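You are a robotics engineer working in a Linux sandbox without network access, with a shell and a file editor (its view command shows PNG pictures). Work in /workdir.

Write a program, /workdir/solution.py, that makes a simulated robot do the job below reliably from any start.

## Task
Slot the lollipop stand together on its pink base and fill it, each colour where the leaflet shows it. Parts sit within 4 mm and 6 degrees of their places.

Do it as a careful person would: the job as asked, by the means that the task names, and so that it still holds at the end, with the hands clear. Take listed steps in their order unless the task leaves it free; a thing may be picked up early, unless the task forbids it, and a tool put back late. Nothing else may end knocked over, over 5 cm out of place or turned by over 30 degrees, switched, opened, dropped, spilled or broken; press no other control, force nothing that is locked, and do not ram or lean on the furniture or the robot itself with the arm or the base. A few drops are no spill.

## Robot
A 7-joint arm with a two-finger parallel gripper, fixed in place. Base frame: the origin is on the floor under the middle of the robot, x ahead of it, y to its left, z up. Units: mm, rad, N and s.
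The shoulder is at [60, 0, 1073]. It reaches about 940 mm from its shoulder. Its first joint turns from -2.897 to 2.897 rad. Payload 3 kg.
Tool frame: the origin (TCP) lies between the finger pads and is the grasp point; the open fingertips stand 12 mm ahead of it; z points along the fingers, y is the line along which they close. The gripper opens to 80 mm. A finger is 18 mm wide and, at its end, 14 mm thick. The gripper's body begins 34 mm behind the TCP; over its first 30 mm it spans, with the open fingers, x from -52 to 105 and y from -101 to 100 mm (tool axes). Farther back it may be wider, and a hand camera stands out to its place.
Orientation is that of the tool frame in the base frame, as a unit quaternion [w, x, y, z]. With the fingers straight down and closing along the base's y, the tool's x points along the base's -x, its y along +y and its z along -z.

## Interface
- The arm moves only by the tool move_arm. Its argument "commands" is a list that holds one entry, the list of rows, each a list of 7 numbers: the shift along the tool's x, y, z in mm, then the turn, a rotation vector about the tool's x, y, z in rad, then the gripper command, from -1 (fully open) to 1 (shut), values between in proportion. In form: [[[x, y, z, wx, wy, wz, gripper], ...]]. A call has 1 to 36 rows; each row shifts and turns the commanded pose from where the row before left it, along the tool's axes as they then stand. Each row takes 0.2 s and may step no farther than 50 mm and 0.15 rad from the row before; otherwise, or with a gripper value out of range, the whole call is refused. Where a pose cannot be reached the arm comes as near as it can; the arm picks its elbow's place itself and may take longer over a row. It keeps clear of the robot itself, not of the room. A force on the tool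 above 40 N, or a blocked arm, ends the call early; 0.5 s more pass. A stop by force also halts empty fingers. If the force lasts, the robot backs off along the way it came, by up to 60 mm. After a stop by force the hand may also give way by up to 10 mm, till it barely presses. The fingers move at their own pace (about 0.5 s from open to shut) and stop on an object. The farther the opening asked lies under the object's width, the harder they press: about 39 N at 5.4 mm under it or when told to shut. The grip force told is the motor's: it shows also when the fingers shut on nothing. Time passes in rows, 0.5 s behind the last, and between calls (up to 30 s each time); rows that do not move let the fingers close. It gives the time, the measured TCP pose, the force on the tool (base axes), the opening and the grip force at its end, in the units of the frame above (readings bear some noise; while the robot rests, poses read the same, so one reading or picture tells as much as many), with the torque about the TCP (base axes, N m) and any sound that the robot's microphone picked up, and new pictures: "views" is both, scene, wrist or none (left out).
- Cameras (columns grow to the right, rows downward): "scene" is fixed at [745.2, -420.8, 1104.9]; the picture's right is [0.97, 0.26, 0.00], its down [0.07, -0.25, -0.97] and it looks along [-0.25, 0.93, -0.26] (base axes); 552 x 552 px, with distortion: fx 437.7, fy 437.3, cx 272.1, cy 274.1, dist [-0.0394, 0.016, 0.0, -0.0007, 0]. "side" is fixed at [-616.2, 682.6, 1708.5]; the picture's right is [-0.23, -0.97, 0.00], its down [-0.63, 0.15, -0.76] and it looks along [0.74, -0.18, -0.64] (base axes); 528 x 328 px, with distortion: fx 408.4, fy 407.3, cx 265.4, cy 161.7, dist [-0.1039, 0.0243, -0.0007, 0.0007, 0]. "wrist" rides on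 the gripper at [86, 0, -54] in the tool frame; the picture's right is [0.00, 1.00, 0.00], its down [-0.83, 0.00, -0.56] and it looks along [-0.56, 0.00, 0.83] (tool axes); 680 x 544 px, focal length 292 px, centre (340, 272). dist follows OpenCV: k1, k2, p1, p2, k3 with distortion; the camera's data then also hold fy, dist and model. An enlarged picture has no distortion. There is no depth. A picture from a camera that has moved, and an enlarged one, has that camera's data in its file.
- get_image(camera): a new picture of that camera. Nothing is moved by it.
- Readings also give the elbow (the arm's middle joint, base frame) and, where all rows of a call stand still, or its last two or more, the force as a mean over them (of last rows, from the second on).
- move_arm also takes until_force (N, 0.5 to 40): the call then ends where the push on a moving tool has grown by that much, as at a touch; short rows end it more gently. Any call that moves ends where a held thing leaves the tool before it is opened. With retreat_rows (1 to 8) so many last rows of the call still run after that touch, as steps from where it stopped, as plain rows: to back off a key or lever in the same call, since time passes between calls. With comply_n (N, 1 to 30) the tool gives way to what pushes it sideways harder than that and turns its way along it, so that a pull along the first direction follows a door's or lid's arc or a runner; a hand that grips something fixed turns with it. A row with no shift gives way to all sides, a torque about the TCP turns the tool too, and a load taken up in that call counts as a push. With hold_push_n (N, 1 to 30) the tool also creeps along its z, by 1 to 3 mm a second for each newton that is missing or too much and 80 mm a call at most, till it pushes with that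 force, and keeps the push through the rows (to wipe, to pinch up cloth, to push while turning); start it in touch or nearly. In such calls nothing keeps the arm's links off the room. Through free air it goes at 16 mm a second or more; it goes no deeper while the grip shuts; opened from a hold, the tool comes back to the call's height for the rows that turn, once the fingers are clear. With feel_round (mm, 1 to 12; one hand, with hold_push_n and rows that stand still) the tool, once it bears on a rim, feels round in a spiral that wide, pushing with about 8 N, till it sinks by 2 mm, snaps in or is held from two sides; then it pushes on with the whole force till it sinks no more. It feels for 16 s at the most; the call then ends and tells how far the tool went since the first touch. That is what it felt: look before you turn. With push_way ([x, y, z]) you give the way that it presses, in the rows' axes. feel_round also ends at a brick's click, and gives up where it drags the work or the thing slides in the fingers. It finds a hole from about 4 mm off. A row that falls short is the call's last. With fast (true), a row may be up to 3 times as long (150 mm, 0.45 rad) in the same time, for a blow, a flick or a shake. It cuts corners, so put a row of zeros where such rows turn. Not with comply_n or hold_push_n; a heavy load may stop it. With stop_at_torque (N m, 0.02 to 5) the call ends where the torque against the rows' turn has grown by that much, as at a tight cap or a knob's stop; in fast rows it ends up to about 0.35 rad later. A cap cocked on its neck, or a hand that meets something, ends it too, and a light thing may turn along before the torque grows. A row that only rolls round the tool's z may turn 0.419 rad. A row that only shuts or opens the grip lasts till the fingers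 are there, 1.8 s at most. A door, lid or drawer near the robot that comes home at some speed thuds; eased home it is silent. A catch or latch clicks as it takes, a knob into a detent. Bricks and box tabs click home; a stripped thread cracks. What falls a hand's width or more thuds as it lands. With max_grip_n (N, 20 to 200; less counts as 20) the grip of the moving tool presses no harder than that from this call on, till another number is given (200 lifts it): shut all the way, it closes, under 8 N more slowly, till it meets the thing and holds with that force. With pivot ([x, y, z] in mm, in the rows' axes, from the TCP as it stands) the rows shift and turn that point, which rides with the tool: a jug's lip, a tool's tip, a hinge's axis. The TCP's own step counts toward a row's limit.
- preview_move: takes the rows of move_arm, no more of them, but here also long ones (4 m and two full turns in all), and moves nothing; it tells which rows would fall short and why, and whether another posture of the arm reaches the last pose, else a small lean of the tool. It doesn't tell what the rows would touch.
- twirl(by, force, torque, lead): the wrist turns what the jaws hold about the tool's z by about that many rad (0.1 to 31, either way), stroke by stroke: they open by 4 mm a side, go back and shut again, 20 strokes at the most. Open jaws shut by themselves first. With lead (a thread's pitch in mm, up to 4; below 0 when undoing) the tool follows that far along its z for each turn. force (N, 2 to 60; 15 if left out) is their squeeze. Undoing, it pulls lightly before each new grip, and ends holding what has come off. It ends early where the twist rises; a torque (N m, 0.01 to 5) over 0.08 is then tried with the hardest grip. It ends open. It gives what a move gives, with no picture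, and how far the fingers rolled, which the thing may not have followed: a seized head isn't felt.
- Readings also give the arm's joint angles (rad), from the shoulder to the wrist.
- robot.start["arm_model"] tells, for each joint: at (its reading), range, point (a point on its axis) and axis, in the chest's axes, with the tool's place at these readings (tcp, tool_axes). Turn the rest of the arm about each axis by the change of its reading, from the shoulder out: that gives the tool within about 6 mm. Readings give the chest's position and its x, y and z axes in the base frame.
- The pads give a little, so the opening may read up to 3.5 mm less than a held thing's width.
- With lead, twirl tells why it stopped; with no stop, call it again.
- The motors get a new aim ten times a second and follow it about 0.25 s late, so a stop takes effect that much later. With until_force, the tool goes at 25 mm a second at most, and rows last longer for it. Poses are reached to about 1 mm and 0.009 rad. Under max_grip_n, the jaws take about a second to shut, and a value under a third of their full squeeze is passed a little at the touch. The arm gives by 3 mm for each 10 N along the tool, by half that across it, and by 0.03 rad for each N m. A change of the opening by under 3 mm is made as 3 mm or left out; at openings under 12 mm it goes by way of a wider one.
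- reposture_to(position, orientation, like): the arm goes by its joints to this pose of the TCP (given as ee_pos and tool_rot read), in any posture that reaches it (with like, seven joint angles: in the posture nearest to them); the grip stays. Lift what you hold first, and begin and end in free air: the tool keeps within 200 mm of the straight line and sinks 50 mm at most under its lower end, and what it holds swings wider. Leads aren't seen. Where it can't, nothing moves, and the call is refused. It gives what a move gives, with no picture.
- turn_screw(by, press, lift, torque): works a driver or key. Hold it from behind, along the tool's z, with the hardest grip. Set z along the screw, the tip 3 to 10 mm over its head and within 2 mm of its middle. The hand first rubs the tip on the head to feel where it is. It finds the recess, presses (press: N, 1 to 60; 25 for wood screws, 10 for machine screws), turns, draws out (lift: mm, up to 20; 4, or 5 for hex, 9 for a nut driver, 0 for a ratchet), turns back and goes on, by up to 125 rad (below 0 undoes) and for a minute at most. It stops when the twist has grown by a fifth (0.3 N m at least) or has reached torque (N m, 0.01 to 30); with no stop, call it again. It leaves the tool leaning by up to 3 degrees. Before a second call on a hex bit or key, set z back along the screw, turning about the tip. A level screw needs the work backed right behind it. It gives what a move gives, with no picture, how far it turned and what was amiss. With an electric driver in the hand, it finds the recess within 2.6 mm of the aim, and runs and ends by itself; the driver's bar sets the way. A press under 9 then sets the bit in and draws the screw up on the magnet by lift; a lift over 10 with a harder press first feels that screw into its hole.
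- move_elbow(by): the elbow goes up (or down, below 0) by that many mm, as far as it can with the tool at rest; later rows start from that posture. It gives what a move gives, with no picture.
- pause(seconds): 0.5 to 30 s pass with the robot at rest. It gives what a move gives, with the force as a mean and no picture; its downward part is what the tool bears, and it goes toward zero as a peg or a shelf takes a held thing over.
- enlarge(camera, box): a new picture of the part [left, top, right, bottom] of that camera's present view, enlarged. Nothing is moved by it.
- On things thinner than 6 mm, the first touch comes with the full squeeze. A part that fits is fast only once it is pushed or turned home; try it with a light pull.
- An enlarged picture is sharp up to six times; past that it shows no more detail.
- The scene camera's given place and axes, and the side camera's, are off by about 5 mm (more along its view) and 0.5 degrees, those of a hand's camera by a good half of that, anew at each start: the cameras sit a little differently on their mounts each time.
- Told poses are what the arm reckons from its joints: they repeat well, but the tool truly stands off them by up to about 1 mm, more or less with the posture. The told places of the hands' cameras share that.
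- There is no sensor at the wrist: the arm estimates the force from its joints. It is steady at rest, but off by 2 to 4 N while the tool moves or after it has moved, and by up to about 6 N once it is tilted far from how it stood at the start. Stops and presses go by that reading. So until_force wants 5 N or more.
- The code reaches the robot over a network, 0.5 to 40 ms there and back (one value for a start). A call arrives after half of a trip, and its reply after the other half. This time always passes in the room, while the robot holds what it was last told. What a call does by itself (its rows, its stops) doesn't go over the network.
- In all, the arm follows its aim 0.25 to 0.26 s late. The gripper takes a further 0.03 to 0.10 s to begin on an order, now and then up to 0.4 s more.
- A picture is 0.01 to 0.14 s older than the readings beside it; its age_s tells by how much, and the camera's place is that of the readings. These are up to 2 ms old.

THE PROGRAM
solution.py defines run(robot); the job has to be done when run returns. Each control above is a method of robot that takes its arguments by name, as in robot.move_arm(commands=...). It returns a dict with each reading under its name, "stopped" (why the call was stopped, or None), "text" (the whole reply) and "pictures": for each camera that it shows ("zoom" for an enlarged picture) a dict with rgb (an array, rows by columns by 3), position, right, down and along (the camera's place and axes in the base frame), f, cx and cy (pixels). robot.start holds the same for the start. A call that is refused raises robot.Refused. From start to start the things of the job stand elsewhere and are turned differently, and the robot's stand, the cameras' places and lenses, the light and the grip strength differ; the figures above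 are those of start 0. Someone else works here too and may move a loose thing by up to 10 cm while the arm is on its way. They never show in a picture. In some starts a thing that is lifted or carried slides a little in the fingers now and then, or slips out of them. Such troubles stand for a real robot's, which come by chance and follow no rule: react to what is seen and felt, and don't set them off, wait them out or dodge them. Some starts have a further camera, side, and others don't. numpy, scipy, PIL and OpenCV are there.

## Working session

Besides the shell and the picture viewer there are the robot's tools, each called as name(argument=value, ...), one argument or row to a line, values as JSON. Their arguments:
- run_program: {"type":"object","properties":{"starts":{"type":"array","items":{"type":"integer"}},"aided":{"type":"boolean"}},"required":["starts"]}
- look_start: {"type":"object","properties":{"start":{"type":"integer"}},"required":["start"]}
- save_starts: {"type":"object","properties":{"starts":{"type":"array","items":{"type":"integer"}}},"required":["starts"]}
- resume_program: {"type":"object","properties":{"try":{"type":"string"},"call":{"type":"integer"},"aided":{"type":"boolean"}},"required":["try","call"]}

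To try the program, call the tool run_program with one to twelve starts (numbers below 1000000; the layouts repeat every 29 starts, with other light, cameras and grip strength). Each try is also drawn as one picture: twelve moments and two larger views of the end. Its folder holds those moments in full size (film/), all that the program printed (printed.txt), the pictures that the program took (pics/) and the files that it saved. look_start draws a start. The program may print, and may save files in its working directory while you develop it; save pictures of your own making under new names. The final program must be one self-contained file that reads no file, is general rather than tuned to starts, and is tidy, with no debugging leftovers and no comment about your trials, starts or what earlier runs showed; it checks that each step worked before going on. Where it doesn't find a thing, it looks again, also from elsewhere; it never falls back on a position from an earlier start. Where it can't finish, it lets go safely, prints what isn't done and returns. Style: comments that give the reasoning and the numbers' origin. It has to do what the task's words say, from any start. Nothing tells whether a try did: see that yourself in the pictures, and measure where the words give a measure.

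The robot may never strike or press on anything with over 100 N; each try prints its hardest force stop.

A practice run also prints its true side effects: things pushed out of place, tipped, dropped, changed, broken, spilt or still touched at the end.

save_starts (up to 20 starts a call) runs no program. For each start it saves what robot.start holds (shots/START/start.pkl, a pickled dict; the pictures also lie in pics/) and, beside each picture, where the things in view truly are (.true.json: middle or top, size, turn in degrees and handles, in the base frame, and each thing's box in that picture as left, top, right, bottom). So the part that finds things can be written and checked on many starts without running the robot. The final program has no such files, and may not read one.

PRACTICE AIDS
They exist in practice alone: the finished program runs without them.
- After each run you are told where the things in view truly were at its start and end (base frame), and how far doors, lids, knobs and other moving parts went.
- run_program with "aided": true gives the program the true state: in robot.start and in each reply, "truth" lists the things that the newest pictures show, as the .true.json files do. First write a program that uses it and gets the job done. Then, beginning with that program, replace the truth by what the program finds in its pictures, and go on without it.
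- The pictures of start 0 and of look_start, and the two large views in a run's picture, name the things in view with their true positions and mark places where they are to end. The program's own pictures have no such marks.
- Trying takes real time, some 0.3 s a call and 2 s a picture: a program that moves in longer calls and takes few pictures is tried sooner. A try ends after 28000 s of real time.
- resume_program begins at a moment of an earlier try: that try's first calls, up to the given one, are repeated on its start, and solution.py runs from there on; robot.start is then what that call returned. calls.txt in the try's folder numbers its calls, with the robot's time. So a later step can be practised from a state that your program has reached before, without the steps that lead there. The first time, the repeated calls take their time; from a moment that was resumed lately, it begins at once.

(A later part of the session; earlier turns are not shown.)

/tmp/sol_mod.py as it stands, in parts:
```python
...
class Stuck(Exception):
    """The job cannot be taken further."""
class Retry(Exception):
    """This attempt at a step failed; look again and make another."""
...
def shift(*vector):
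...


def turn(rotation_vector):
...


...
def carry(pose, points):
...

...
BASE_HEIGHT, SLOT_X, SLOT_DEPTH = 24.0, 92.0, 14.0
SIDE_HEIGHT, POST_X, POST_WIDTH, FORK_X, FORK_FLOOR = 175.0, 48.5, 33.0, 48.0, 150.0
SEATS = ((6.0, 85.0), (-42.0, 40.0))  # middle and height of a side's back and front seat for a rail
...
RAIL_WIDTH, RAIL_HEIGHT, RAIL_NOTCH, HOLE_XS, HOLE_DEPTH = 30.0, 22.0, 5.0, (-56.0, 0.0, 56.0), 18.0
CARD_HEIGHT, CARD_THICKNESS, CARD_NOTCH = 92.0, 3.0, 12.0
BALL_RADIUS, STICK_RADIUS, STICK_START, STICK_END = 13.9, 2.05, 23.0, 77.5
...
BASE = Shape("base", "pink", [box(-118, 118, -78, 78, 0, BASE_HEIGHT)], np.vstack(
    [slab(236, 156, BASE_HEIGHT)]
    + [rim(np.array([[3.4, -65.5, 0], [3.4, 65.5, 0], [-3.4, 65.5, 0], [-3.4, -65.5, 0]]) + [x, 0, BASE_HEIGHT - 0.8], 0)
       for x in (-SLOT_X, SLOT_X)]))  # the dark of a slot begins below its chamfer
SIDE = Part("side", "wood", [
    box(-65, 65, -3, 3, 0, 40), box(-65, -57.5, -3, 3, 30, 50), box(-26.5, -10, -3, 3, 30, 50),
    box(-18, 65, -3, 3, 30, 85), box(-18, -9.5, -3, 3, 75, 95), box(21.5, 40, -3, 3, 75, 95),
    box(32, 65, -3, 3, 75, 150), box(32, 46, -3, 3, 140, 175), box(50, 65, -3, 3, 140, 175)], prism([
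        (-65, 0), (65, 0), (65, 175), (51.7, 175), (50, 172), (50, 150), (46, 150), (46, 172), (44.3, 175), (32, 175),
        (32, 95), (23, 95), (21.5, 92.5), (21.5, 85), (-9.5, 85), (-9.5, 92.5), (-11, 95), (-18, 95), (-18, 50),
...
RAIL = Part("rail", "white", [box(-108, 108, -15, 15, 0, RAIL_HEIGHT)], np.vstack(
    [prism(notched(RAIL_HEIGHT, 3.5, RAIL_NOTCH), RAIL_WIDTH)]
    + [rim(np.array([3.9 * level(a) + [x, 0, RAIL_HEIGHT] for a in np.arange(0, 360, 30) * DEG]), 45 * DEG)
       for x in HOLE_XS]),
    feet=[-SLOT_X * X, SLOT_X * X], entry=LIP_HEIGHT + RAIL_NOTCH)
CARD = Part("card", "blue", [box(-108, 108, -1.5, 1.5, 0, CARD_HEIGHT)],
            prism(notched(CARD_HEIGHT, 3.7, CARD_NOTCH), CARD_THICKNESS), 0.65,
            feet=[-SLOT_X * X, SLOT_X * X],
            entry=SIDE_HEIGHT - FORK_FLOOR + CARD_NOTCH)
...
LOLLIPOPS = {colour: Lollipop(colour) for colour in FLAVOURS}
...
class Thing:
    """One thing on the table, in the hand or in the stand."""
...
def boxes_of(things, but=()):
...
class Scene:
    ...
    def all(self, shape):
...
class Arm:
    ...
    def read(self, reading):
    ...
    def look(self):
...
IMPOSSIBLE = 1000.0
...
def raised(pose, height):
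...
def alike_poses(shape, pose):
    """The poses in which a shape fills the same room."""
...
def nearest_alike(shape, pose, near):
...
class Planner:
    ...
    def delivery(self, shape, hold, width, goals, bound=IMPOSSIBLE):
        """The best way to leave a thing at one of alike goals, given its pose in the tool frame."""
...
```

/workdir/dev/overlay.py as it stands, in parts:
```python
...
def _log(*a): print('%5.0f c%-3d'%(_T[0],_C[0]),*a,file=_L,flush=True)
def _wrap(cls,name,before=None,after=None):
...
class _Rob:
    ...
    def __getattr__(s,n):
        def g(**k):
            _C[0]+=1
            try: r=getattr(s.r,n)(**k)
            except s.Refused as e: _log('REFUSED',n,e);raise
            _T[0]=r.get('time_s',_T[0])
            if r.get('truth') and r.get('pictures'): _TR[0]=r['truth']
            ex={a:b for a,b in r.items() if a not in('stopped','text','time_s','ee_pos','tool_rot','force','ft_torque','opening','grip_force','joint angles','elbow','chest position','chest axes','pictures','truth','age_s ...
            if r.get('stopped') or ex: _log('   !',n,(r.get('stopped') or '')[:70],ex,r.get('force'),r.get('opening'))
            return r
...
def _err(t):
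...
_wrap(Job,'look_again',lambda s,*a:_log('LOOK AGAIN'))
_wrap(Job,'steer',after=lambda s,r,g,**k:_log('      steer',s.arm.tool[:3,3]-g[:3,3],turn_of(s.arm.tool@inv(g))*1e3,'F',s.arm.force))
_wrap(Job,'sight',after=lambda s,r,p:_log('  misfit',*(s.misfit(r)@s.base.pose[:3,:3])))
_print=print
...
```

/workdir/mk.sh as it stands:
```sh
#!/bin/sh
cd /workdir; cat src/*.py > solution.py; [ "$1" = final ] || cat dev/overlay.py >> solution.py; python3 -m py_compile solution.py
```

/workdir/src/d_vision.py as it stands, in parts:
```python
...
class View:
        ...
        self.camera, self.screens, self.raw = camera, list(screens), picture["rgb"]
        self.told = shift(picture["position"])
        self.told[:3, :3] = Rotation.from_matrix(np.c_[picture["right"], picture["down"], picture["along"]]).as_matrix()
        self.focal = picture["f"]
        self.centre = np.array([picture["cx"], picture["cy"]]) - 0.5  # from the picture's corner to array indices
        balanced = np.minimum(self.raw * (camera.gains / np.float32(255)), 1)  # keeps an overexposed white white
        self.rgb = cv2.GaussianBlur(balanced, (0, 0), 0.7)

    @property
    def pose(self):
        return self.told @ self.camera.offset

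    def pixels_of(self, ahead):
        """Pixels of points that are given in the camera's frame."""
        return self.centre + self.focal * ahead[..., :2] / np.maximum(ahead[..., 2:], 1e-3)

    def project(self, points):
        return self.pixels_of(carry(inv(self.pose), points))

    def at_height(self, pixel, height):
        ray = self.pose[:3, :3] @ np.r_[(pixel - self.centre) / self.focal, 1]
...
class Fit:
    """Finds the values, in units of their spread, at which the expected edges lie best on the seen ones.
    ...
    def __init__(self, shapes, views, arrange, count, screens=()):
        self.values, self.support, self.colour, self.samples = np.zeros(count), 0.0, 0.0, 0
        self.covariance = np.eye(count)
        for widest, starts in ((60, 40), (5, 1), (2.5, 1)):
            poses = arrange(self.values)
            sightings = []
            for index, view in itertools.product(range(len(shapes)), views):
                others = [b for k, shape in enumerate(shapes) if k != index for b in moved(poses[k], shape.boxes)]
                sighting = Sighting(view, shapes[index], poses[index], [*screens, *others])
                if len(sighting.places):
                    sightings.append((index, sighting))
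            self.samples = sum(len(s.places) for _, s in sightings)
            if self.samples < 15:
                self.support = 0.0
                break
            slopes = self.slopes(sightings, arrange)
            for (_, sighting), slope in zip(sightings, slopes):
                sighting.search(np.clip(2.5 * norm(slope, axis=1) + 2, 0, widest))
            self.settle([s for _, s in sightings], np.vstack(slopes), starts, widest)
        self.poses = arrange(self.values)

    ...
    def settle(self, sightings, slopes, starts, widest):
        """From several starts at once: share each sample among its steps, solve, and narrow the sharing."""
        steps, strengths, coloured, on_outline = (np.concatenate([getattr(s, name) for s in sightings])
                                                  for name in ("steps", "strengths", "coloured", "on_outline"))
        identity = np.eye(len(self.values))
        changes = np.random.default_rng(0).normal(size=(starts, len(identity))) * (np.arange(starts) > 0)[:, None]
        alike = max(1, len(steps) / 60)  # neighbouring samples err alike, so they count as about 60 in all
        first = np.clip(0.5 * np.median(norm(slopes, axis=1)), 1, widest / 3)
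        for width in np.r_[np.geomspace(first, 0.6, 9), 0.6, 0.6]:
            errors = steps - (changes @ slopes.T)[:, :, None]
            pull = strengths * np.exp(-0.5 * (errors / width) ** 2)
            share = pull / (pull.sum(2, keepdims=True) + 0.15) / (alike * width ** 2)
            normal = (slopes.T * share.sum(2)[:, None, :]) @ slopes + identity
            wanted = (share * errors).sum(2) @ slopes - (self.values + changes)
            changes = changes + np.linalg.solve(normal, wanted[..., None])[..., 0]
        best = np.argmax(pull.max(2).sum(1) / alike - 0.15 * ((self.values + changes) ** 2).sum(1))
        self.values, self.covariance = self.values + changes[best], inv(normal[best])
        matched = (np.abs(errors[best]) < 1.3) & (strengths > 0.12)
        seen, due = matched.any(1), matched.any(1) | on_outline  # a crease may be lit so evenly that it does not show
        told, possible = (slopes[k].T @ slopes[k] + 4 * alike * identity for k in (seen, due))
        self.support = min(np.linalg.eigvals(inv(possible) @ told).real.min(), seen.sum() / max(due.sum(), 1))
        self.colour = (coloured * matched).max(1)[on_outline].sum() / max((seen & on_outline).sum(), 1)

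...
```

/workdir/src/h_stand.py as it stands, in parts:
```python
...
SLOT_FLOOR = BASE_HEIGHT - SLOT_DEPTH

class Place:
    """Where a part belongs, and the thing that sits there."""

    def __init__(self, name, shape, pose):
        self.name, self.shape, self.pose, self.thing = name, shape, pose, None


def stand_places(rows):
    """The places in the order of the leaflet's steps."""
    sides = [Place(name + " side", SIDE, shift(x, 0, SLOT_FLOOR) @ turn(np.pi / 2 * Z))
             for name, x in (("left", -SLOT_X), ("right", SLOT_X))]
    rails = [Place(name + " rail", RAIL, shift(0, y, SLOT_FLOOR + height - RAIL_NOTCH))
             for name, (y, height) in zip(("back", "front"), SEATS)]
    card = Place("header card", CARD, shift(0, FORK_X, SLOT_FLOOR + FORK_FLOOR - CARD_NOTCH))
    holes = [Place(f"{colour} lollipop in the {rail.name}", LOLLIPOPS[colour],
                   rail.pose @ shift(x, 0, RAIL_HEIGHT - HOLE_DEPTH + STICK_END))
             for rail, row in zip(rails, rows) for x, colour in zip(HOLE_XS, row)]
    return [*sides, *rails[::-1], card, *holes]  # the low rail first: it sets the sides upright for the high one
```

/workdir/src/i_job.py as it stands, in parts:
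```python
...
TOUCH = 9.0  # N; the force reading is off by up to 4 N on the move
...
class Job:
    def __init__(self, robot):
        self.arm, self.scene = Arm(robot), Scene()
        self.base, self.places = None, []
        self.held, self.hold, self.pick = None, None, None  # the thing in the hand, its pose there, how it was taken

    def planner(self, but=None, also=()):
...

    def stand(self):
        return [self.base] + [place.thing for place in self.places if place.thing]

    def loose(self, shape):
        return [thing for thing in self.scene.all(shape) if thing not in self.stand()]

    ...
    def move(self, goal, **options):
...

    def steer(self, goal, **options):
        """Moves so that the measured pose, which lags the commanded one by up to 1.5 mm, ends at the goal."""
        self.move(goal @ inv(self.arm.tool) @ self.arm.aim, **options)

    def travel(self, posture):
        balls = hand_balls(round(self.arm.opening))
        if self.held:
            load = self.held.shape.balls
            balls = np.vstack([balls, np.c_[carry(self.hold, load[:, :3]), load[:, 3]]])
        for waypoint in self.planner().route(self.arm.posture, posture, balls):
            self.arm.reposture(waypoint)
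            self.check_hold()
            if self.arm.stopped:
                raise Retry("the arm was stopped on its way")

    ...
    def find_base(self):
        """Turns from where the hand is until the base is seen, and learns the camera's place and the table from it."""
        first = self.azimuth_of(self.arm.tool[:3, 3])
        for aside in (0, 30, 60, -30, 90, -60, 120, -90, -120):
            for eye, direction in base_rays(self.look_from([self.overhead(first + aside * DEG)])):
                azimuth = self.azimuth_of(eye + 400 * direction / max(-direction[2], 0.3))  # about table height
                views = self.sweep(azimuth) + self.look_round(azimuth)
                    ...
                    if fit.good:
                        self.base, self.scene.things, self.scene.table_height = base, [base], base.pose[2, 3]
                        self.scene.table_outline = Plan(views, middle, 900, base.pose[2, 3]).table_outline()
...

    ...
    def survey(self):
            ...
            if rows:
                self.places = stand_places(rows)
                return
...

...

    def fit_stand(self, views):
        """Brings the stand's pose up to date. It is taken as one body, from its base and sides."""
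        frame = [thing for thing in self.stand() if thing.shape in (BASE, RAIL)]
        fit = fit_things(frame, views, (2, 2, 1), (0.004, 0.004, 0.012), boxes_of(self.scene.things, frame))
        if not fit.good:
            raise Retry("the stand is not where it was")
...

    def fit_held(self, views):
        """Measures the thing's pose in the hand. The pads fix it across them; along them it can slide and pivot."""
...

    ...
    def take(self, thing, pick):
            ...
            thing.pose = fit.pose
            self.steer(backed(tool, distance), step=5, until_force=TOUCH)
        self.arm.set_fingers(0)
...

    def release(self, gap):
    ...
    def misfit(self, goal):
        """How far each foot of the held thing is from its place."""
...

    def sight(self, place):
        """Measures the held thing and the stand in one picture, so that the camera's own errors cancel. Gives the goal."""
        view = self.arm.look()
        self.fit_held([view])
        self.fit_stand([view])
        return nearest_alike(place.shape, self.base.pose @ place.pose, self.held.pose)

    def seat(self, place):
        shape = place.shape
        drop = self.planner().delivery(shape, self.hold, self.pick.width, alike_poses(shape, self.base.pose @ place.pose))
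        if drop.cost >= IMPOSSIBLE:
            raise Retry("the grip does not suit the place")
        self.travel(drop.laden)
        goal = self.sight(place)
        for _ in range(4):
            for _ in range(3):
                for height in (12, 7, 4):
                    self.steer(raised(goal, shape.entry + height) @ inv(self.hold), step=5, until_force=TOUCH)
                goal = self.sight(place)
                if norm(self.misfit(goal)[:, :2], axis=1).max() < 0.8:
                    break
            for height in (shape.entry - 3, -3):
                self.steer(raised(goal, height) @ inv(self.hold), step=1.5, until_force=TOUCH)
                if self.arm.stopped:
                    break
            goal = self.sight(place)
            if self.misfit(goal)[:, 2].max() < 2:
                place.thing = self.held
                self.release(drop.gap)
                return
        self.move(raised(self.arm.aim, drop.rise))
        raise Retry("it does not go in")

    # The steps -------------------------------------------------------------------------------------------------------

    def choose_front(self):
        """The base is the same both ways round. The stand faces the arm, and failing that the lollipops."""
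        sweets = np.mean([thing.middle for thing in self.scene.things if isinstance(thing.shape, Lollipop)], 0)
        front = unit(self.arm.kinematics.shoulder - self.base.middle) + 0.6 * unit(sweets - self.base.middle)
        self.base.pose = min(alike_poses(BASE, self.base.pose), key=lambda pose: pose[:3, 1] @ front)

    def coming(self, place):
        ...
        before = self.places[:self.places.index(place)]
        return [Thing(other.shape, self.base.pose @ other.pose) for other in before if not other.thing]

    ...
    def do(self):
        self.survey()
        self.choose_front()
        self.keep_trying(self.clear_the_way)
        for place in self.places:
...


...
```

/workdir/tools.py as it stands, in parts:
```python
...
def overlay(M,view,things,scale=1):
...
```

```bash
cd /workdir; python3 - <<'E'
p='src/h_stand.py';s=open(p).read()
s=s[:s.index("class Place:")]+'''class Place:
    """Where a part belongs, the places that bear it, and the thing that sits there."""

    def __init__(self, name, shape, pose, bearers):
        self.name, self.shape, self.pose, self.bearers, self.thing = name, shape, pose, bearers, None


class Stand:
    def __init__(self, base, rows):
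        """places are in the order of the leaflet's steps."""
        self.base, self.rest = base, base.pose
        sides = [Place(name + " side", SIDE, shift(x, 0, SLOT_FLOOR) @ turn(np.pi / 2 * Z), [])
                 for name, x in (("left", -SLOT_X), ("right", SLOT_X))]
        rails = [Place(name + " rail", RAIL, shift(0, y, SLOT_FLOOR + height - RAIL_NOTCH), sides)
                 for name, (y, height) in zip(("back", "front"), SEATS)]
        card = Place("header card", CARD, shift(0, FORK_X, SLOT_FLOOR + FORK_FLOOR - CARD_NOTCH), sides)
        holes = [Place(f"{colour} lollipop in the {rail.name}", LOLLIPOPS[colour],
                       rail.pose @ shift(x, 0, RAIL_HEIGHT - HOLE_DEPTH + STICK_END), [rail])
                 for rail, row in zip(rails, rows) for x, colour in zip(HOLE_XS, row)]
        self.places = [*sides, *rails[::-1], card, *holes]  # the low rail first: it spaces the sides for the high one

    @property
    def things(self):
        return [self.base] + [place.thing for place in self.places if place.thing]

    def due(self, place):
        """The pose that a part has in a stand without play."""
        return self.base.pose @ place.pose

    def opening(self, place):
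        """The pose in which a part meets its bearers as they stand: a side can lean by 4 degrees in its slot."""
        due = self.due(place)
        foot = carry(due, place.shape.feet.mean(0) + RAIL_NOTCH * Z)
        offsets = [carry(bearer.thing.pose @ inv(self.due(bearer)), foot) - foot for bearer in place.bearers]
        return shift(np.mean(offsets, 0) * [1, 1, 0]) @ due if offsets else due

    def shift_to(self, pose):
        change = pose @ inv(self.base.pose)
        for thing in self.things:
            thing.pose = change @ thing.pose

    def fit(self, views, scene):
        """Brings the poses of base, sides and rails up to date. False if the stand is not seen where it was."""
        self.shift_to(self.rest)
        frame = [thing for thing in self.things if thing.shape in (BASE, SIDE, RAIL)]
        local = [inv(self.rest) @ thing.pose for thing in frame]
        whole = np.array([1.5, 1.5, 1, 0.003, 0.003, 0.008])

        def arrange(values):
            base = self.rest @ shift((values[:6] * whole)[:3]) @ turn((values[:6] * whole)[3:])
            return [base] + [base @ pose @ (shift(0.4 * a, 0.3 * b, 0) @ turn(0.025 * c * X) if thing.shape is SIDE
                                            else shift(1.5 * a, 0.5 * b, 0.4 * c))
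                             for thing, pose, (a, b, c) in zip(frame[1:], local[1:], values[6:].reshape(-1, 3))]

        fit = Fit([thing.shape for thing in frame], views, arrange, 3 + 3 * len(frame), boxes_of(scene.things, frame))
        if fit.share > 0.5:
            self.shift_to(fit.pose)
            for thing, pose in zip(frame, fit.poses):
                thing.pose = pose
        return fit


'''
open(p,'w').write(s)
p='src/d_vision.py';s=open(p).read()
s=s.replace("self.values, self.support, self.colour, self.samples = np.zeros(count), 0.0, 0.0, 0","self.values, self.share, self.support, self.colour, self.samples = np.zeros(count), 0.0, 0.0, 0.0, 0")
s=s.replace("                self.support = 0.0\n","                self.share = self.support = 0.0\n")
s=s.replace("""        self.support = min(np.linalg.eigvals(inv(possible) @ told).real.min(), seen.sum() / max(due.sum(), 1))
""","""        self.share = seen.sum() / max(due.sum(), 1)
        self.support = min(np.linalg.eigvals(inv(possible) @ told).real.min(), self.share)
""")
open(p,'w').write(s)
p='src/i_job.py';s=open(p).read()
s=s.replace("self.base, self.places = None, []","self.stand = None")
a=s.index("    def stand(self):");b=s.index("    def loose(");s=s[:a]+s[b:]
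s=s.replace("self.stand()","self.stand.things").replace("self.base.pose @ place.pose","self.stand.due(place)").replace("self.base.pose @ other.pose","self.stand.due(other)")
s=s.replace("self.base, self.scene.things, self.scene.table_height = base, [base], base.pose[2, 3]","self.scene.things, self.scene.table_height = [base], base.pose[2, 3]")
s=s.replace("self.places = stand_places(rows)","self.choose_front()\n                self.stand = Stand(self.base, rows)").replace("        self.survey()\n        self.choose_front()\n","        self.survey()\n")
s=s.replace("self.places","self.stand.places")
s=s.replace("    def loose(self","    @property\n    def base(self):\n        return self.scene.all(BASE)[0]\n\n    def loose(self")
a=s.index("    def steer(");b=s.index("    def travel(");s=s[:a]+s[b:]
s=s.replace("self.steer(","self.move(")
a=s.index("    def fit_stand(");b=s.index("    def fit_held(")
s=s[:a]+'''    def fit_stand(self, views):
        if self.stand.fit(views, self.scene).share < 0.5:
            raise Retry("the stand is not where it was")

'''+s[b:]
a=s.index("    def sight(");b=s.index("    # The steps")
s=s[:a]+'''    def sight(self, place):
        """Measures the held thing and the stand in one picture, so that the camera's own errors cancel. Gives the goal."""
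        view = self.arm.look()
        self.fit_held([view])
        self.fit_stand([view])
        return nearest_alike(place.shape, self.stand.opening(place), self.held.pose)

    def hover(self, goal, height):
        """Shifts the feet over the goal. The hand is not turned: it turns only in steps of half a degree."""
        for _ in range(3):
            off = self.misfit(raised(goal, height)).mean(0)
            if np.all(np.abs(off) < [0.55, 0.55, 1.5]):
                break
            self.move(shift(-off) @ self.arm.aim, step=5)

    def lower(self, goal):
        """Goes straight down until the thing bears. Gives how far its feet then are above the goal."""
        self.move(raised(self.arm.aim, -self.misfit(goal)[:, 2].mean() - 2), step=2, until_force=TOUCH)
        return self.misfit(goal)[:, 2].mean()

    def seat(self, place):
        shape = place.shape
        drop = self.planner().delivery(shape, self.hold, self.pick.width, alike_poses(shape, self.stand.due(place)))
        if drop.cost >= IMPOSSIBLE:
            raise Retry("the grip does not suit the place")
        self.travel(drop.laden)
        self.move(raised(self.sight(place), shape.entry + 5) @ inv(self.hold), step=8)
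        for aside in (0, 1, -1, 2, -2):
            goal = self.sight(place)
            self.hover(shift(aside * self.base.pose[:3, 0]) @ goal, shape.entry + 4)
            self.lower(goal)
            goal = self.sight(place)
            if self.misfit(goal)[:, 2].max() < 2.8:
                self.move(raised(self.arm.tool, 0.3))
                place.thing = self.held
                self.release(drop.gap)
                place.thing.pose = nearest_alike(shape, place.thing.pose, self.stand.due(place))
                self.fit_stand([self.arm.look()])
                return
            self.move(raised(self.arm.aim, shape.entry + 5 - self.misfit(goal)[:, 2].min()))
        self.move(raised(self.arm.aim, drop.rise))
        raise Stuck("it does not go in")

'''+s[b:]
open(p,'w').write(s)
p='dev/overlay.py';s=open(p).read()
a=s.index("_wrap(Job,'steer'");b=s.index("_wrap(Job,'sight'")
s=s[:a]+'''_wrap(Job,'hover',after=lambda s,r,g,h:_log('  hover',*(s.misfit(g)@s.base.pose[:3,:3]),'F',s.arm.force))
_wrap(Job,'lower',after=lambda s,r,g,*a:_log('  lower',*(s.misfit(g)@s.base.pose[:3,:3]),'F',s.arm.force@s.base.pose[:3,:3]))
def _sf(s,f,views,sc):
    _log('    stand v',[v.n for v in views],'share %.2f n %d'%(_LF[0].share,_LF[0].samples),'d',(s.base.pose-s.rest)[:3,3]@s.rest[:3,:3],*[f"{p.name[0]}{(p.thing.middle-Thing(p.shape,s.due(p)).middle)@s.rest[:3,:3]}t{(_err(p.thing) or '??')[1]}" for p in s.places[:4] if p.thing])
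_LF=[None];_wrap(Fit,'__init__',after=lambda s,*a:_LF.__setitem__(0,s))
_wrap(Stand,'fit',after=_sf)
'''+s[b:]
s=s.replace("(r.get('stopped') or '')[:70]","(r.get('stopped') or '').replace('the force on the tool changed by as much as was asked','TOUCH').split('; the commanded')[0][:150]")
open(p,'w').write(s)
E
./mk.sh
```

```text
(no output)
```

run_program(
  starts=[18],
  aided=true,
)

```text
start 18: the program crashed; ended at 21 s after 22 calls; force stops 0; side effects: none; picture: runs/012_start18/film.png
truly, at the start (base frame, mm): stand base middle [561.0, 358.0, 752.0], turned 90.0 degrees; stepped side middle [579.0, 665.0, 833.0], turned -89.0 degrees; stepped side middle [625.0, 586.0, 833.0], turned 91.0 degrees; drilled rail middle [424.0, 629.0, 751.0], turned 86.0 degrees; drilled rail middle [423.0, 389.0, 751.0], turned -87.0 degrees; header card middle [536.0, 623.0, 792.0], turned -89.0 degrees; red lollipop middle [724.0, -67.0, 748.0], turned 140.0 degrees; yellow lollipop middle [748.0, 201.0, 748.0], turned 30.0 degrees; green lollipop middle [430.0, 2.0, 748.0], turned 5.0 degrees; green lollipop middle [396.0, 224.0, 748.0], turned -33.0 degrees; red lollipop middle [468.0, 97.0, 748.0], turned -177.0 degrees; yellow lollipop middle [491.0, 209.0, 748.0], turned -64.0 degrees; drilled block middle [560.0, 100.0, 754.0], turned -90.0 degrees; panel holder middle [580.0, 625.0, 753.0], turned -89.0 degrees
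truly, at the end (base frame, mm): stand base middle [561.0, 358.0, 752.0], turned 90.0 degrees; stepped side middle [579.0, 665.0, 833.0], turned -89.0 degrees; stepped side middle [625.0, 586.0, 833.0], turned 91.0 degrees; drilled rail middle [424.0, 629.0, 751.0], turned 86.0 degrees; drilled rail middle [423.0, 389.0, 751.0], turned -87.0 degrees; header card middle [536.0, 623.0, 792.0], turned -89.0 degrees; red lollipop middle [724.0, -67.0, 748.0], turned 140.0 degrees; yellow lollipop middle [748.0, 201.0, 748.0], turned 30.0 degrees; green lollipop middle [430.0, 2.0, 748.0], turned 5.0 degrees; green lollipop middle [396.0, 224.0, 748.0], turned -33.0 degrees; red lollipop middle [468.0, 97.0, 748.0], turned -177.0 degrees; yellow lollipop middle [491.0, 209.0, 748.0], turned -64.0 degrees; drilled block middle [560.0, 100.0, 754.0], turned -90.0 degrees
t 20.9 calls 22 pics 9 cpu 16
Traceback (most recent call last):
  File "solution.py", line 1605, in run
    try: _run(_Rob(robot))
         ~~~~^^^^^^^^^^^^^
  File "solution.py", line 1534, in run
    job.do()
    ~~~~~~^^
  File "solution.py", line 1523, in do
    self.survey()
    ~~~~~~~~~~~^^
  File "solution.py", line 1549, in g
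    if after: after(self,r,*a,**k)
              ~~~~~^^^^^^^^^^^^^^^
  File "solution.py", line 1585, in <lambda>
    _wrap(Job,'survey',after=lambda s,r:_log('cam',s.arm.camera.offset[:3,3],'table %.1f'%s.scene.table_height,[p.name[0] for p in s.places[5:]]))
                                                                                                                                   ^^^^^^^^
AttributeError: 'Job' object has no attribute 'places'
```

```bash
cd /workdir; grep -v 'fit side' runs/012_start18/log.txt | tail -n +10 | head -120 | cut -c1-170
```

```text
(no output)
```

```bash
cd /workdir; sed -i 's/for p in s.places\[5:\]/for p in s.stand.places[5:]/' dev/overlay.py; ./mk.sh; wc -l solution.py; python3 -m pyflakes --version
```

```text
1606 solution.py
python3.13: No module named pyflakes
```

run_program(
  starts=[18],
  aided=true,
)

```text
start 18: the program crashed; ended at 237 s after 182 calls; force stops 0; side effects: lolly green is still touched; picture: runs/013_start18/film.png
truly, at the start (base frame, mm): stand base middle [561.0, 358.0, 752.0], turned 90.0 degrees; stepped side middle [579.0, 665.0, 833.0], turned -89.0 degrees; stepped side middle [625.0, 586.0, 833.0], turned 91.0 degrees; drilled rail middle [424.0, 629.0, 751.0], turned 86.0 degrees; drilled rail middle [423.0, 389.0, 751.0], turned -87.0 degrees; header card middle [536.0, 623.0, 792.0], turned -89.0 degrees; red lollipop middle [724.0, -67.0, 748.0], turned 140.0 degrees; yellow lollipop middle [748.0, 201.0, 748.0], turned 30.0 degrees; green lollipop middle [430.0, 2.0, 748.0], turned 5.0 degrees; green lollipop middle [396.0, 224.0, 748.0], turned -33.0 degrees; red lollipop middle [468.0, 97.0, 748.0], turned -177.0 degrees; yellow lollipop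 middle [491.0, 209.0, 748.0], turned -64.0 degrees; drilled block middle [560.0, 100.0, 754.0], turned -90.0 degrees; panel holder middle [580.0, 625.0, 753.0], turned -89.0 degrees
truly, at the end (base frame, mm): stand base middle [561.0, 358.0, 752.0], turned 90.0 degrees; stepped side middle [561.0, 451.0, 837.0], turned 0.0 degrees; stepped side middle [561.0, 267.0, 837.0], turned 0.0 degrees; drilled rail middle [567.0, 358.0, 841.0], turned 90.0 degrees; drilled rail middle [520.0, 359.0, 796.0], turned -90.0 degrees; header card middle [609.0, 358.0, 934.0], turned -90.0 degrees; red lollipop middle [724.0, -67.0, 748.0], turned 140.0 degrees; yellow lollipop middle [743.0, 211.0, 748.0], turned -15.0 degrees; green lollipop middle [430.0, 2.0, 748.0], turned 5.0 degrees; green lollipop middle [396.0, 223.0, 947.0], turned -34.0 degrees; red lollipop middle [468.0, 97.0, 748.0], turned -177.0 degrees; yellow lollipop middle [491.0, 209.0, 748.0], turned -64.0 degrees; drilled block middle [560.0, 100.0, 754.0], turned -90.0 degrees
Trying again: the green lollipop is not seen in the hand
t 236.9 calls 182 pics 54 cpu 28
Traceback (most recent call last):
  File "solution.py", line 1605, in run
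    try: _run(_Rob(robot))
         ~~~~^^^^^^^^^^^^^
  File "solution.py", line 1534, in run
    job.do()
    ~~~~~~^^
  File "solution.py", line 1527, in do
    self.keep_trying(self.fill, place)
    ~~~~~~~~~~~~~~~~^^^^^^^^^^^^^^^^^^
  File "solution.py", line 1515, in keep_trying
    return step(*arguments)
  File "solution.py", line 1510, in fill
    self.seat(place)
    ~~~~~~~~~^^^^^^^
  File "solution.py", line 1548, in g
    r=f(self,*a,**k)
  File "solution.py", line 1454, in seat
    self.travel(drop.laden)
    ~~~~~~~~~~~^^^^^^^^^^^^
  File "solution.py", line 1271, in travel
    self.arm.reposture(waypoint)
    ~~~~~~~~~~~~~~~~~~^^^^^^^^^^
  File "solution.py", line 903, in reposture
    reading = self.robot.reposture_to(position=goal[:3, 3].tolist(), orientation=[w, x, y, z], like=posture.tolist())
  File "solution.py", line 1557, in g
    try: r=getattr(s.r,n)(**k)
           ~~~~~~~~~~~~~~^^^^^
Refused: it found no way there; nothing moved
```

```bash
cd /workdir; grep -v 'fit side' runs/013_start18/log.txt | tail -n +10 | head -120 | cut -c1-170
```

```text
   66 c41  TAKE side [579.  665.5 747. ] cost 1.3 gap 47 rise 40 z [ 2.1  0.1 -9.8] cpu 19
   78 c51  SEAT left side
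   84 c57      stand v [16] share 1.00 n 101 d [ 0.3 -0.5 -1.1]
   84 c57    misfit [-0.6  0.6 41.7] [-1.   0.6 41.7]
   86 c59      stand v [17] share 1.00 n 71 d [ 0.6 -0.4 -1.1]
   86 c59    misfit [ 0.  -0.6 19.3] [-0.3 -0.6 19.3]
   89 c62    hover [ 0.9  0.2 18.1] [ 0.6  0.2 18.1] F [-2.  -0.2  1.2]
   92 c63    lower [0.7 0.4 1. ] [0.5 0.4 0.7] F [ 1.4 -1.5  5.8]
   92 c64      stand v [18] share 1.00 n 70 d [ 1.2 -0.6 -1.4]
   92 c64    misfit [0.3 0.8 1. ] [-0.   0.8  0.9]
   93 c65  RELEASE [-0.3  0.4  0.5]
   96 c68      stand v [19] share 0.99 n 528 d [ 0.9 -0.5 -1.5] l[0.4 0.4 1.7]t0
   96 c68  TAKE side [625.1 586.3 747. ] cost 3.3 gap 47 rise 50 z [ 4.1  0.  -9.1] cpu 20
  108 c78  SEAT right side
  114 c83      stand v [23] share 0.90 n 235 d [ 0.3 -0.7 -0.8] l[1.4 0.5 1.7]t0
  114 c83    misfit [ 0.1  0.1 40. ] [ 0.1  0.1 40.2]
  116 c85      stand v [24] share 0.88 n 210 d [ 0.  -0.4 -0.8] l[2.1 0.4 1.6]t0
  116 c85    misfit [-0.1 -0.  19.3] [-0.3 -0.  19.3]
  116 c85    hover [-0.1 -0.  19.3] [-0.3 -0.  19.3] F [-2.1  0.   0.9]
  119 c86    lower [ 0.2 -0.1  0.7] [ 0.2 -0.1  0.4] F [-0.2 -1.   6.3]
  119 c87      stand v [25] share 0.94 n 186 d [-0.1 -0.5 -0.8] l[2.1 0.4 1.6]t0
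  119 c87    misfit [ 0.3 -0.1  0.9] [ 0.3 -0.1  0.8]
  120 c88  RELEASE [ 1.2 -0.3 -0.8]
  123 c91      stand v [26] share 0.96 n 824 d [ 0.2 -0.3 -1.2] l[1.  0.2 1.7]t0 r[ 0.4 -0.7  0.9]t0
  123 c91  TAKE rail [423.4 390.3 740.5] cost 0.6 gap 44 rise 40 z [  0.   0. -10.] cpu 22
  128 c95      fit rail 1 v [27] sup 1.00 col 0.91 n 241 d [-0.2 -1.   0. ] [ 0.  -0.1 -0. ] err [0.1 0.4 0.5] 0
  131 c97      fit rail 1 v [28] sup 1.00 col 0.81 n 224 d [-0.1  0.  -0. ] [ 0.2  0.  -0. ] err [0.  0.4 0.5] 0
  135 c101     fit rail 1 v [29] sup 0.73 col 0.70 n 158 d [ 1.   0.1 -0.1] [-0.1 -0.   0.3] err [0.7 0.2 0.4] 0
  135 c101 SEAT front rail
  137 c103     fit rail 1 v [30] sup 0.72 col 0.56 n 158 d [ 0.  -0.   0.1] [ 0.  0. -0.] err [ 0.6 -0.4  0.5] 0
  137 c103     stand v [30] share 0.99 n 276 d [ 1.  -0.3 -0.6] l[ 1.6 -0.   1.7]t0 r[ 0.  -0.8  0.9]t0
  137 c103   misfit [-2.3 -0.3 79.3] [-2.3 -0.  79.4]
  141 c105     fit rail 1 v [31] sup 0.72 col 0.64 n 158 d [-0.   0.  -0.4] [ 0.  -0.1  0. ] err [0.6 0.2 0.8] 0
  141 c105     stand v [31] share 0.90 n 192 d [ 1.  -0.5 -0.6] l[ 2.9 -0.1  1.6]t0 r[ 0.  -0.8  0.9]t0
  141 c105   misfit [-0.2  0.2 20.7] [-0.2  0.2 20.7]
  142 c106   hover [ 0.   0.3 18.3] [ 0.   0.1 18.3] F [-1.1  0.9 -0.8]
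  145 c107    ! move_arm stopped in row 12: TOUCH {'stopped in row 12': "the force on the tool changed by as much as was asked; the commanded pose now lies on the row's l
  145 c107   lower [-0.2  0.7  4.3] [-0.2  1.   2.5] F [ 0.2 -0.5  1.5]
  145 c108     fit rail 1 v [32] sup 0.81 col 0.61 n 158 d [-0.2 -0.  -0.3] [-0.8  0.1 -0.2] err [0.1 0.4 0.2] 2
  145 c108     stand v [32] share 0.93 n 171 d [ 1.  -0.3 -1. ] l[ 2.8 -0.   1.6]t1 r[-0.6 -0.6  0.9]t0
  145 c108   misfit [ 0.2 -0.2  5.7] [0.2 0.7 1.2]
  146 c110     fit rail 1 v [33] sup 0.70 col 0.89 n 160 d [ 0.3 -0.2  0. ] [ 0.1  0.  -0. ] err [-0.  -0.   0.9] 2
  146 c110     stand v [33] share 0.92 n 176 d [ 1.2  0.1 -1.1] l[ 2.4 -0.2  1.6]t0 r[-0.3 -0.8  0.9]t0
  146 c110   misfit [ 0.4 -0.6 24.5] [ 0.4  0.5 20.1]
  147 c111   hover [-0.6 -0.5 21.3] [-0.5  0.6 17.3] F [-1.  -0.7 -0.6]
  150 c112    ! move_arm stopped in row 12: TOUCH {'stopped in row 12': "the force on the tool changed by as much as was asked; the commanded pose now lies on the row's l
  150 c112   lower [0.  0.1 2.8] [0.  1.2 0.7] F [-0.1 -0.5  2.5]
  150 c113     fit rail 1 v [34] sup 0.98 col 0.83 n 156 d [-0.2  0.   1.1] [2.  0.  0.1] err [0.5 0.3 0.5] 1
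  150 c113     stand v [34] share 0.95 n 176 d [ 1.4 -0.2 -1. ] l[ 2.2 -0.   1.6]t0 r[ 0.8 -0.3  0.9]t1
  150 c113   misfit [-1.  -0.1  0.7] [-0.9  0.7  4.8]
  152 c115     fit rail 1 v [35] sup 0.97 col 0.75 n 157 d [ 0.2 -0.  -0.1] [-0.  0. -0.] err [0.5 0.2 0.8] 1
  152 c115     stand v [35] share 0.94 n 194 d [ 1.3  0.1 -1.3] l[2.6 0.2 1.6]t0 r[-0.1 -0.3  0.9]t0
  152 c115   misfit [-0.5 -0.4 19.9] [-0.4  0.5 24.7]
  153 c116   hover [-0.3 -0.3 16.8] [-0.2  0.6 21.6] F [-0.3  1.2  0. ]
  156 c117    ! move_arm stopped in row 12: TOUCH {'stopped in row 12': "the force on the tool changed by as much as was asked; the commanded pose now lies on the row's l
  156 c117   lower [-1.8  0.5 -0.4] [-1.8  0.8  2.9] F [ 1.1 -0.8  1.1]
  156 c118     fit rail 1 v [36] sup 0.95 col 0.75 n 158 d [-0.3  0.1 -0.3] [-0.8 -0.1 -0.1] err [-0.2 -0.3  0.4] 0
  156 c118     stand v [36] share 0.97 n 175 d [ 1.2 -0.2 -1.1] l[2.3 0.5 1.6]t0 r[-0.4 -0.2  0.9]t0
  156 c118   misfit [-1.5  0.1  0.6] [-1.5  0.8  1.1]
  157 c119 RELEASE [-0.5 -1.   1.1]
  160 c122     stand v [37] share 0.98 n 826 d [ 1.2 -0.2 -1. ] l[1.  0.3 1.7]t0 r[ 0.  -0.2  0.9]t0 f[-0.6  0.7  0.7]t0
  160 c122 TAKE rail [424.  630.2 741. ] cost 1.5 gap 44 rise 40 z [ 0.2  2.1 -9.8] cpu 24
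  165 c127     fit rail 1 v [38] sup 0.95 col 0.74 n 241 d [-0.2 -0.9 -0.8] [0.2 0.3 0. ] err [-0.1  0.3  0.2] 0
  168 c129     fit rail 1 v [39] sup 1.00 col 0.69 n 241 d [-0.1 -0.1  0.1] [ 0.  -0.2  0. ] err [-0.2  0.2  0.4] 0
  172 c133     fit rail 1 v [40] sup 1.00 col 0.66 n 231 d [ 0.4 -0.1  0.1] [ 0.1 -0.1  0.1] err [-0.3 -0.1 -0. ] 0
  172 c133 SEAT back rail
  175 c136     fit rail 1 v [41] sup 0.93 col 0.86 n 232 d [0.3 0.3 0.1] [-0.1 -0.  -0.1] err [0.5 0.2 0.4] 0
  175 c136     stand v [41] share 0.94 n 468 d [ 1.1  0.3 -1.5] l[1.  0.3 1.7]t0 r[-0.5 -0.2  0.9]t0 f[-0.9  0.5  0.7]t0
  175 c136   misfit [ -0.4  -0.4 110.6] [ -0.4   0.1 109.6]
  179 c138     fit rail 1 v [42] sup 0.94 col 0.79 n 231 d [-0.6 -0.2 -0.1] [-0. -0.  0.] err [0.6 0.3 0.2] 0
  179 c138     stand v [42] share 0.99 n 284 d [ 1.6 -0.2 -1.3] l[0.5 0.2 1.7]t0 r[-0.7 -0.2  0.9]t0 f[-1.1  0.4  0.7]t0
  179 c138   misfit [ 0.5  0.1 19.5] [ 0.5  0.3 19.8]
  179 c138   hover [ 0.5  0.1 19.5] [ 0.5  0.3 19.8] F [-1.   0.2  0.5]
  182 c139   lower [-0.3 -0.2  0.5] [-0.3  0.   1.1] F [-0.3 -1.8  5. ]
  182 c140     fit rail 1 v [43] sup 0.93 col 0.66 n 231 d [0.1 0.  0.1] [0. 0. 0.] err [0.3 0.1 0.5] 0
  182 c140     stand v [43] share 0.93 n 341 d [ 1.6 -0.1 -1.4] l[1.  0.1 1.7]t0 r[-0.4 -0.3  0.9]t0 f[-0.9  0.3  0.9]t0
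  182 c140   misfit [-0.9 -0.   0.8] [-0.9  0.1  1.3]
  183 c141 RELEASE [-0.4  0.4  1.4]
  187 c144     stand v [44] share 0.94 n 1230 d [ 0.9  0.1 -1.4] l[0.6 0.2 1.7]t0 r[ 0.  -0.3  0.9]t0 f[-0.3  0.3  0.9]t0 b[0.3 0.1 0.9]t0
  187 c144 TAKE card [534.9 622.8 746.9] cost 0.9 gap 17 rise 50 z [ -0.1  -0.1 -10. ] cpu 25
  193 c150     fit card 1 v [45] sup 0.87 col 0.85 n 135 d [ 0.5 -0.5  0.7] [ 0.9 -0.7  0.1] err [-0.  -0.3  1.6] 0
  196 c152     fit card 1 v [46] sup 1.00 col 0.82 n 114 d [-0.1  0.2  0.3] [-0.   0.1  0. ] err [-0.1 -0.   1.9] 0
  201 c156     fit card 1 v [47] sup 0.71 col 0.74 n 110 d [-0.7  0.7 -0.1] [-0.5  0.5  0.2] err [0.3 0.1 1.4] 1
  201 c156 SEAT header card
  204 c159     fit card 1 v [48] sup 0.72 col 0.77 n 110 d [ 0.5 -0.8  0.2] [ 0.9 -0.2 -0.2] err [ 0.5 -0.8  1.7] 0
  204 c159     stand v [48] share 0.90 n 1262 d [-0.2  0.2 -1.4] l[0.7 0.3 1.7]t0 r[ 0.3 -0.3  0.9]t0 f[0.1 0.5 0.8]t0 b[0.9 0.1 0.8]t0
  204 c159   misfit [-0.3 -0.1 58.5] [-0.3  0.4 62. ]
  206 c161     fit card 1 v [49] sup 0.80 col 0.77 n 110 d [ 0.1  0.1 -0.2] [-0.2  0.   0. ] err [ 0.6 -0.4  1.1] 1
  206 c161     stand v [49] share 0.90 n 1201 d [ 0.4  0.  -1.3] l[0.7 0.4 1.7]t0 r[ 0.1 -0.2  0.9]t0 f[-0.2  0.5  0.7]t0 b[0.6 0.2 0.8]t0
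  206 c161   misfit [-0.  -0.2 41.8] [-0.   0.1 41.2]
  206 c161   hover [-0.  -0.2 41.8] [-0.   0.1 41.2] F [-0.7  1.2  0.4]
  211 c162   lower [-1.1  0.4  1. ] [-1.1  0.7  2.8] F [ 1.1 -3.1  7. ]
  211 c163     fit card 1 v [50] sup 0.91 col 0.74 n 100 d [-0.1  0.2 -0.7] [-0.3  0.2  0.1] err [ 0.  -0.8  0.8] 0
  211 c163     stand v [50] share 0.96 n 1108 d [ 0.2  0.2 -1.4] l[0.2 0.4 1.7]t0 r[-0.1 -0.1  0.9]t0 f[-0.3  0.5  0.7]t0 b[0.2 0.2 0.8]t0
  211 c163   misfit [ 0. -0.  1.] [0.  0.2 1.8]
  212 c164 RELEASE [-2.2 -1.8  1.1]
  216 c167     stand v [51] share 0.89 n 1389 d [ 0.  -0.1 -1.3] l[0.7 0.4 1.7]t0 r[ 0.4 -0.1  0.9]t0 f[-0.1  0.7  0.6]t0 b[0.7 0.3 0.8]t0
  216 c167 TAKE green lollipop [378.2 199.5 753.6] cost 1.0 gap 40 rise 40 z [ 3.4  4.8 -8.1] cpu 27
  228 c174     fit green  1 v [52] sup 1.00 col 0.98 n 64 d [ 0.2 -0.9 -1.4] [ 0.5 -0.3 -0. ] err [0.5 0.4 0.1] 81
  230 c176     fit green  1 v [53] sup 0.93 col 0.96 n 64 d [-0.  -0.3  0.3] [ 0.9 -0.6 -0.1] err [0.4 0.2 0.1] 81
  235 c180     fit green  1 v [54] sup 0.16 col 1.00 n 51 d [-1.5 -2.2 -5.5] [-3.2  2.3 -0.2] err [-1.4 -2.6 -5.6] 81
  235 c180     fit green  1 v [54] sup 0.14 col 1.00 n 51 d [-1.5 -2.2 -5.6] [-3.   3.  -0.3] err [-1.3 -2.6 -5.6] 81
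  235 c180 PRINT Trying again: the green lollipop is not seen in the hand
  235 c180 SEAT green lollipop in the back rail
  237 c182 REFUSED reposture_to it found no way there; nothing moved
  237 c182 PRINT t 236.9 calls 182 pics 54 cpu 28
```

```bash
cd /workdir && ls && ls src dev runs && wc -l src/*.py dev/overlay.py && cat mk.sh
```

```text
__pycache__
dev
mk.sh
pics
runs
shots
show.py
solution.py
src
start0
tools.py
v
dev:
cal5.npy
calib0.py
ex_base.py
kin.py
overlay.py
t_plan.py
t_survey.py
truthscene.py

runs:
003_start4
004_start5
005_start5
006_start5
007_start5
008_start0
009_start11
009_start12
009_start18
009_start23
009_start24
009_start4
009_start6
009_start7
010_start18
011_start18
012_start18
013_start18

src:
a_geometry.py
b_kinematics.py
c_shapes.py
d_vision.py
e_finding.py
f_arm.py
g_planning.py
h_stand.py
i_job.py
  128 src/a_geometry.py
  141 src/b_kinematics.py
  159 src/c_shapes.py
  206 src/d_vision.py
  233 src/e_finding.py
   68 src/f_arm.py
  221 src/g_planning.py
   69 src/h_stand.py
  311 src/i_job.py
   70 dev/overlay.py
 1606 total
#!/bin/sh
cd /workdir; cat src/*.py > solution.py; [ "$1" = final ] || cat dev/overlay.py >> solution.py; python3 -m py_compile solution.py
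```

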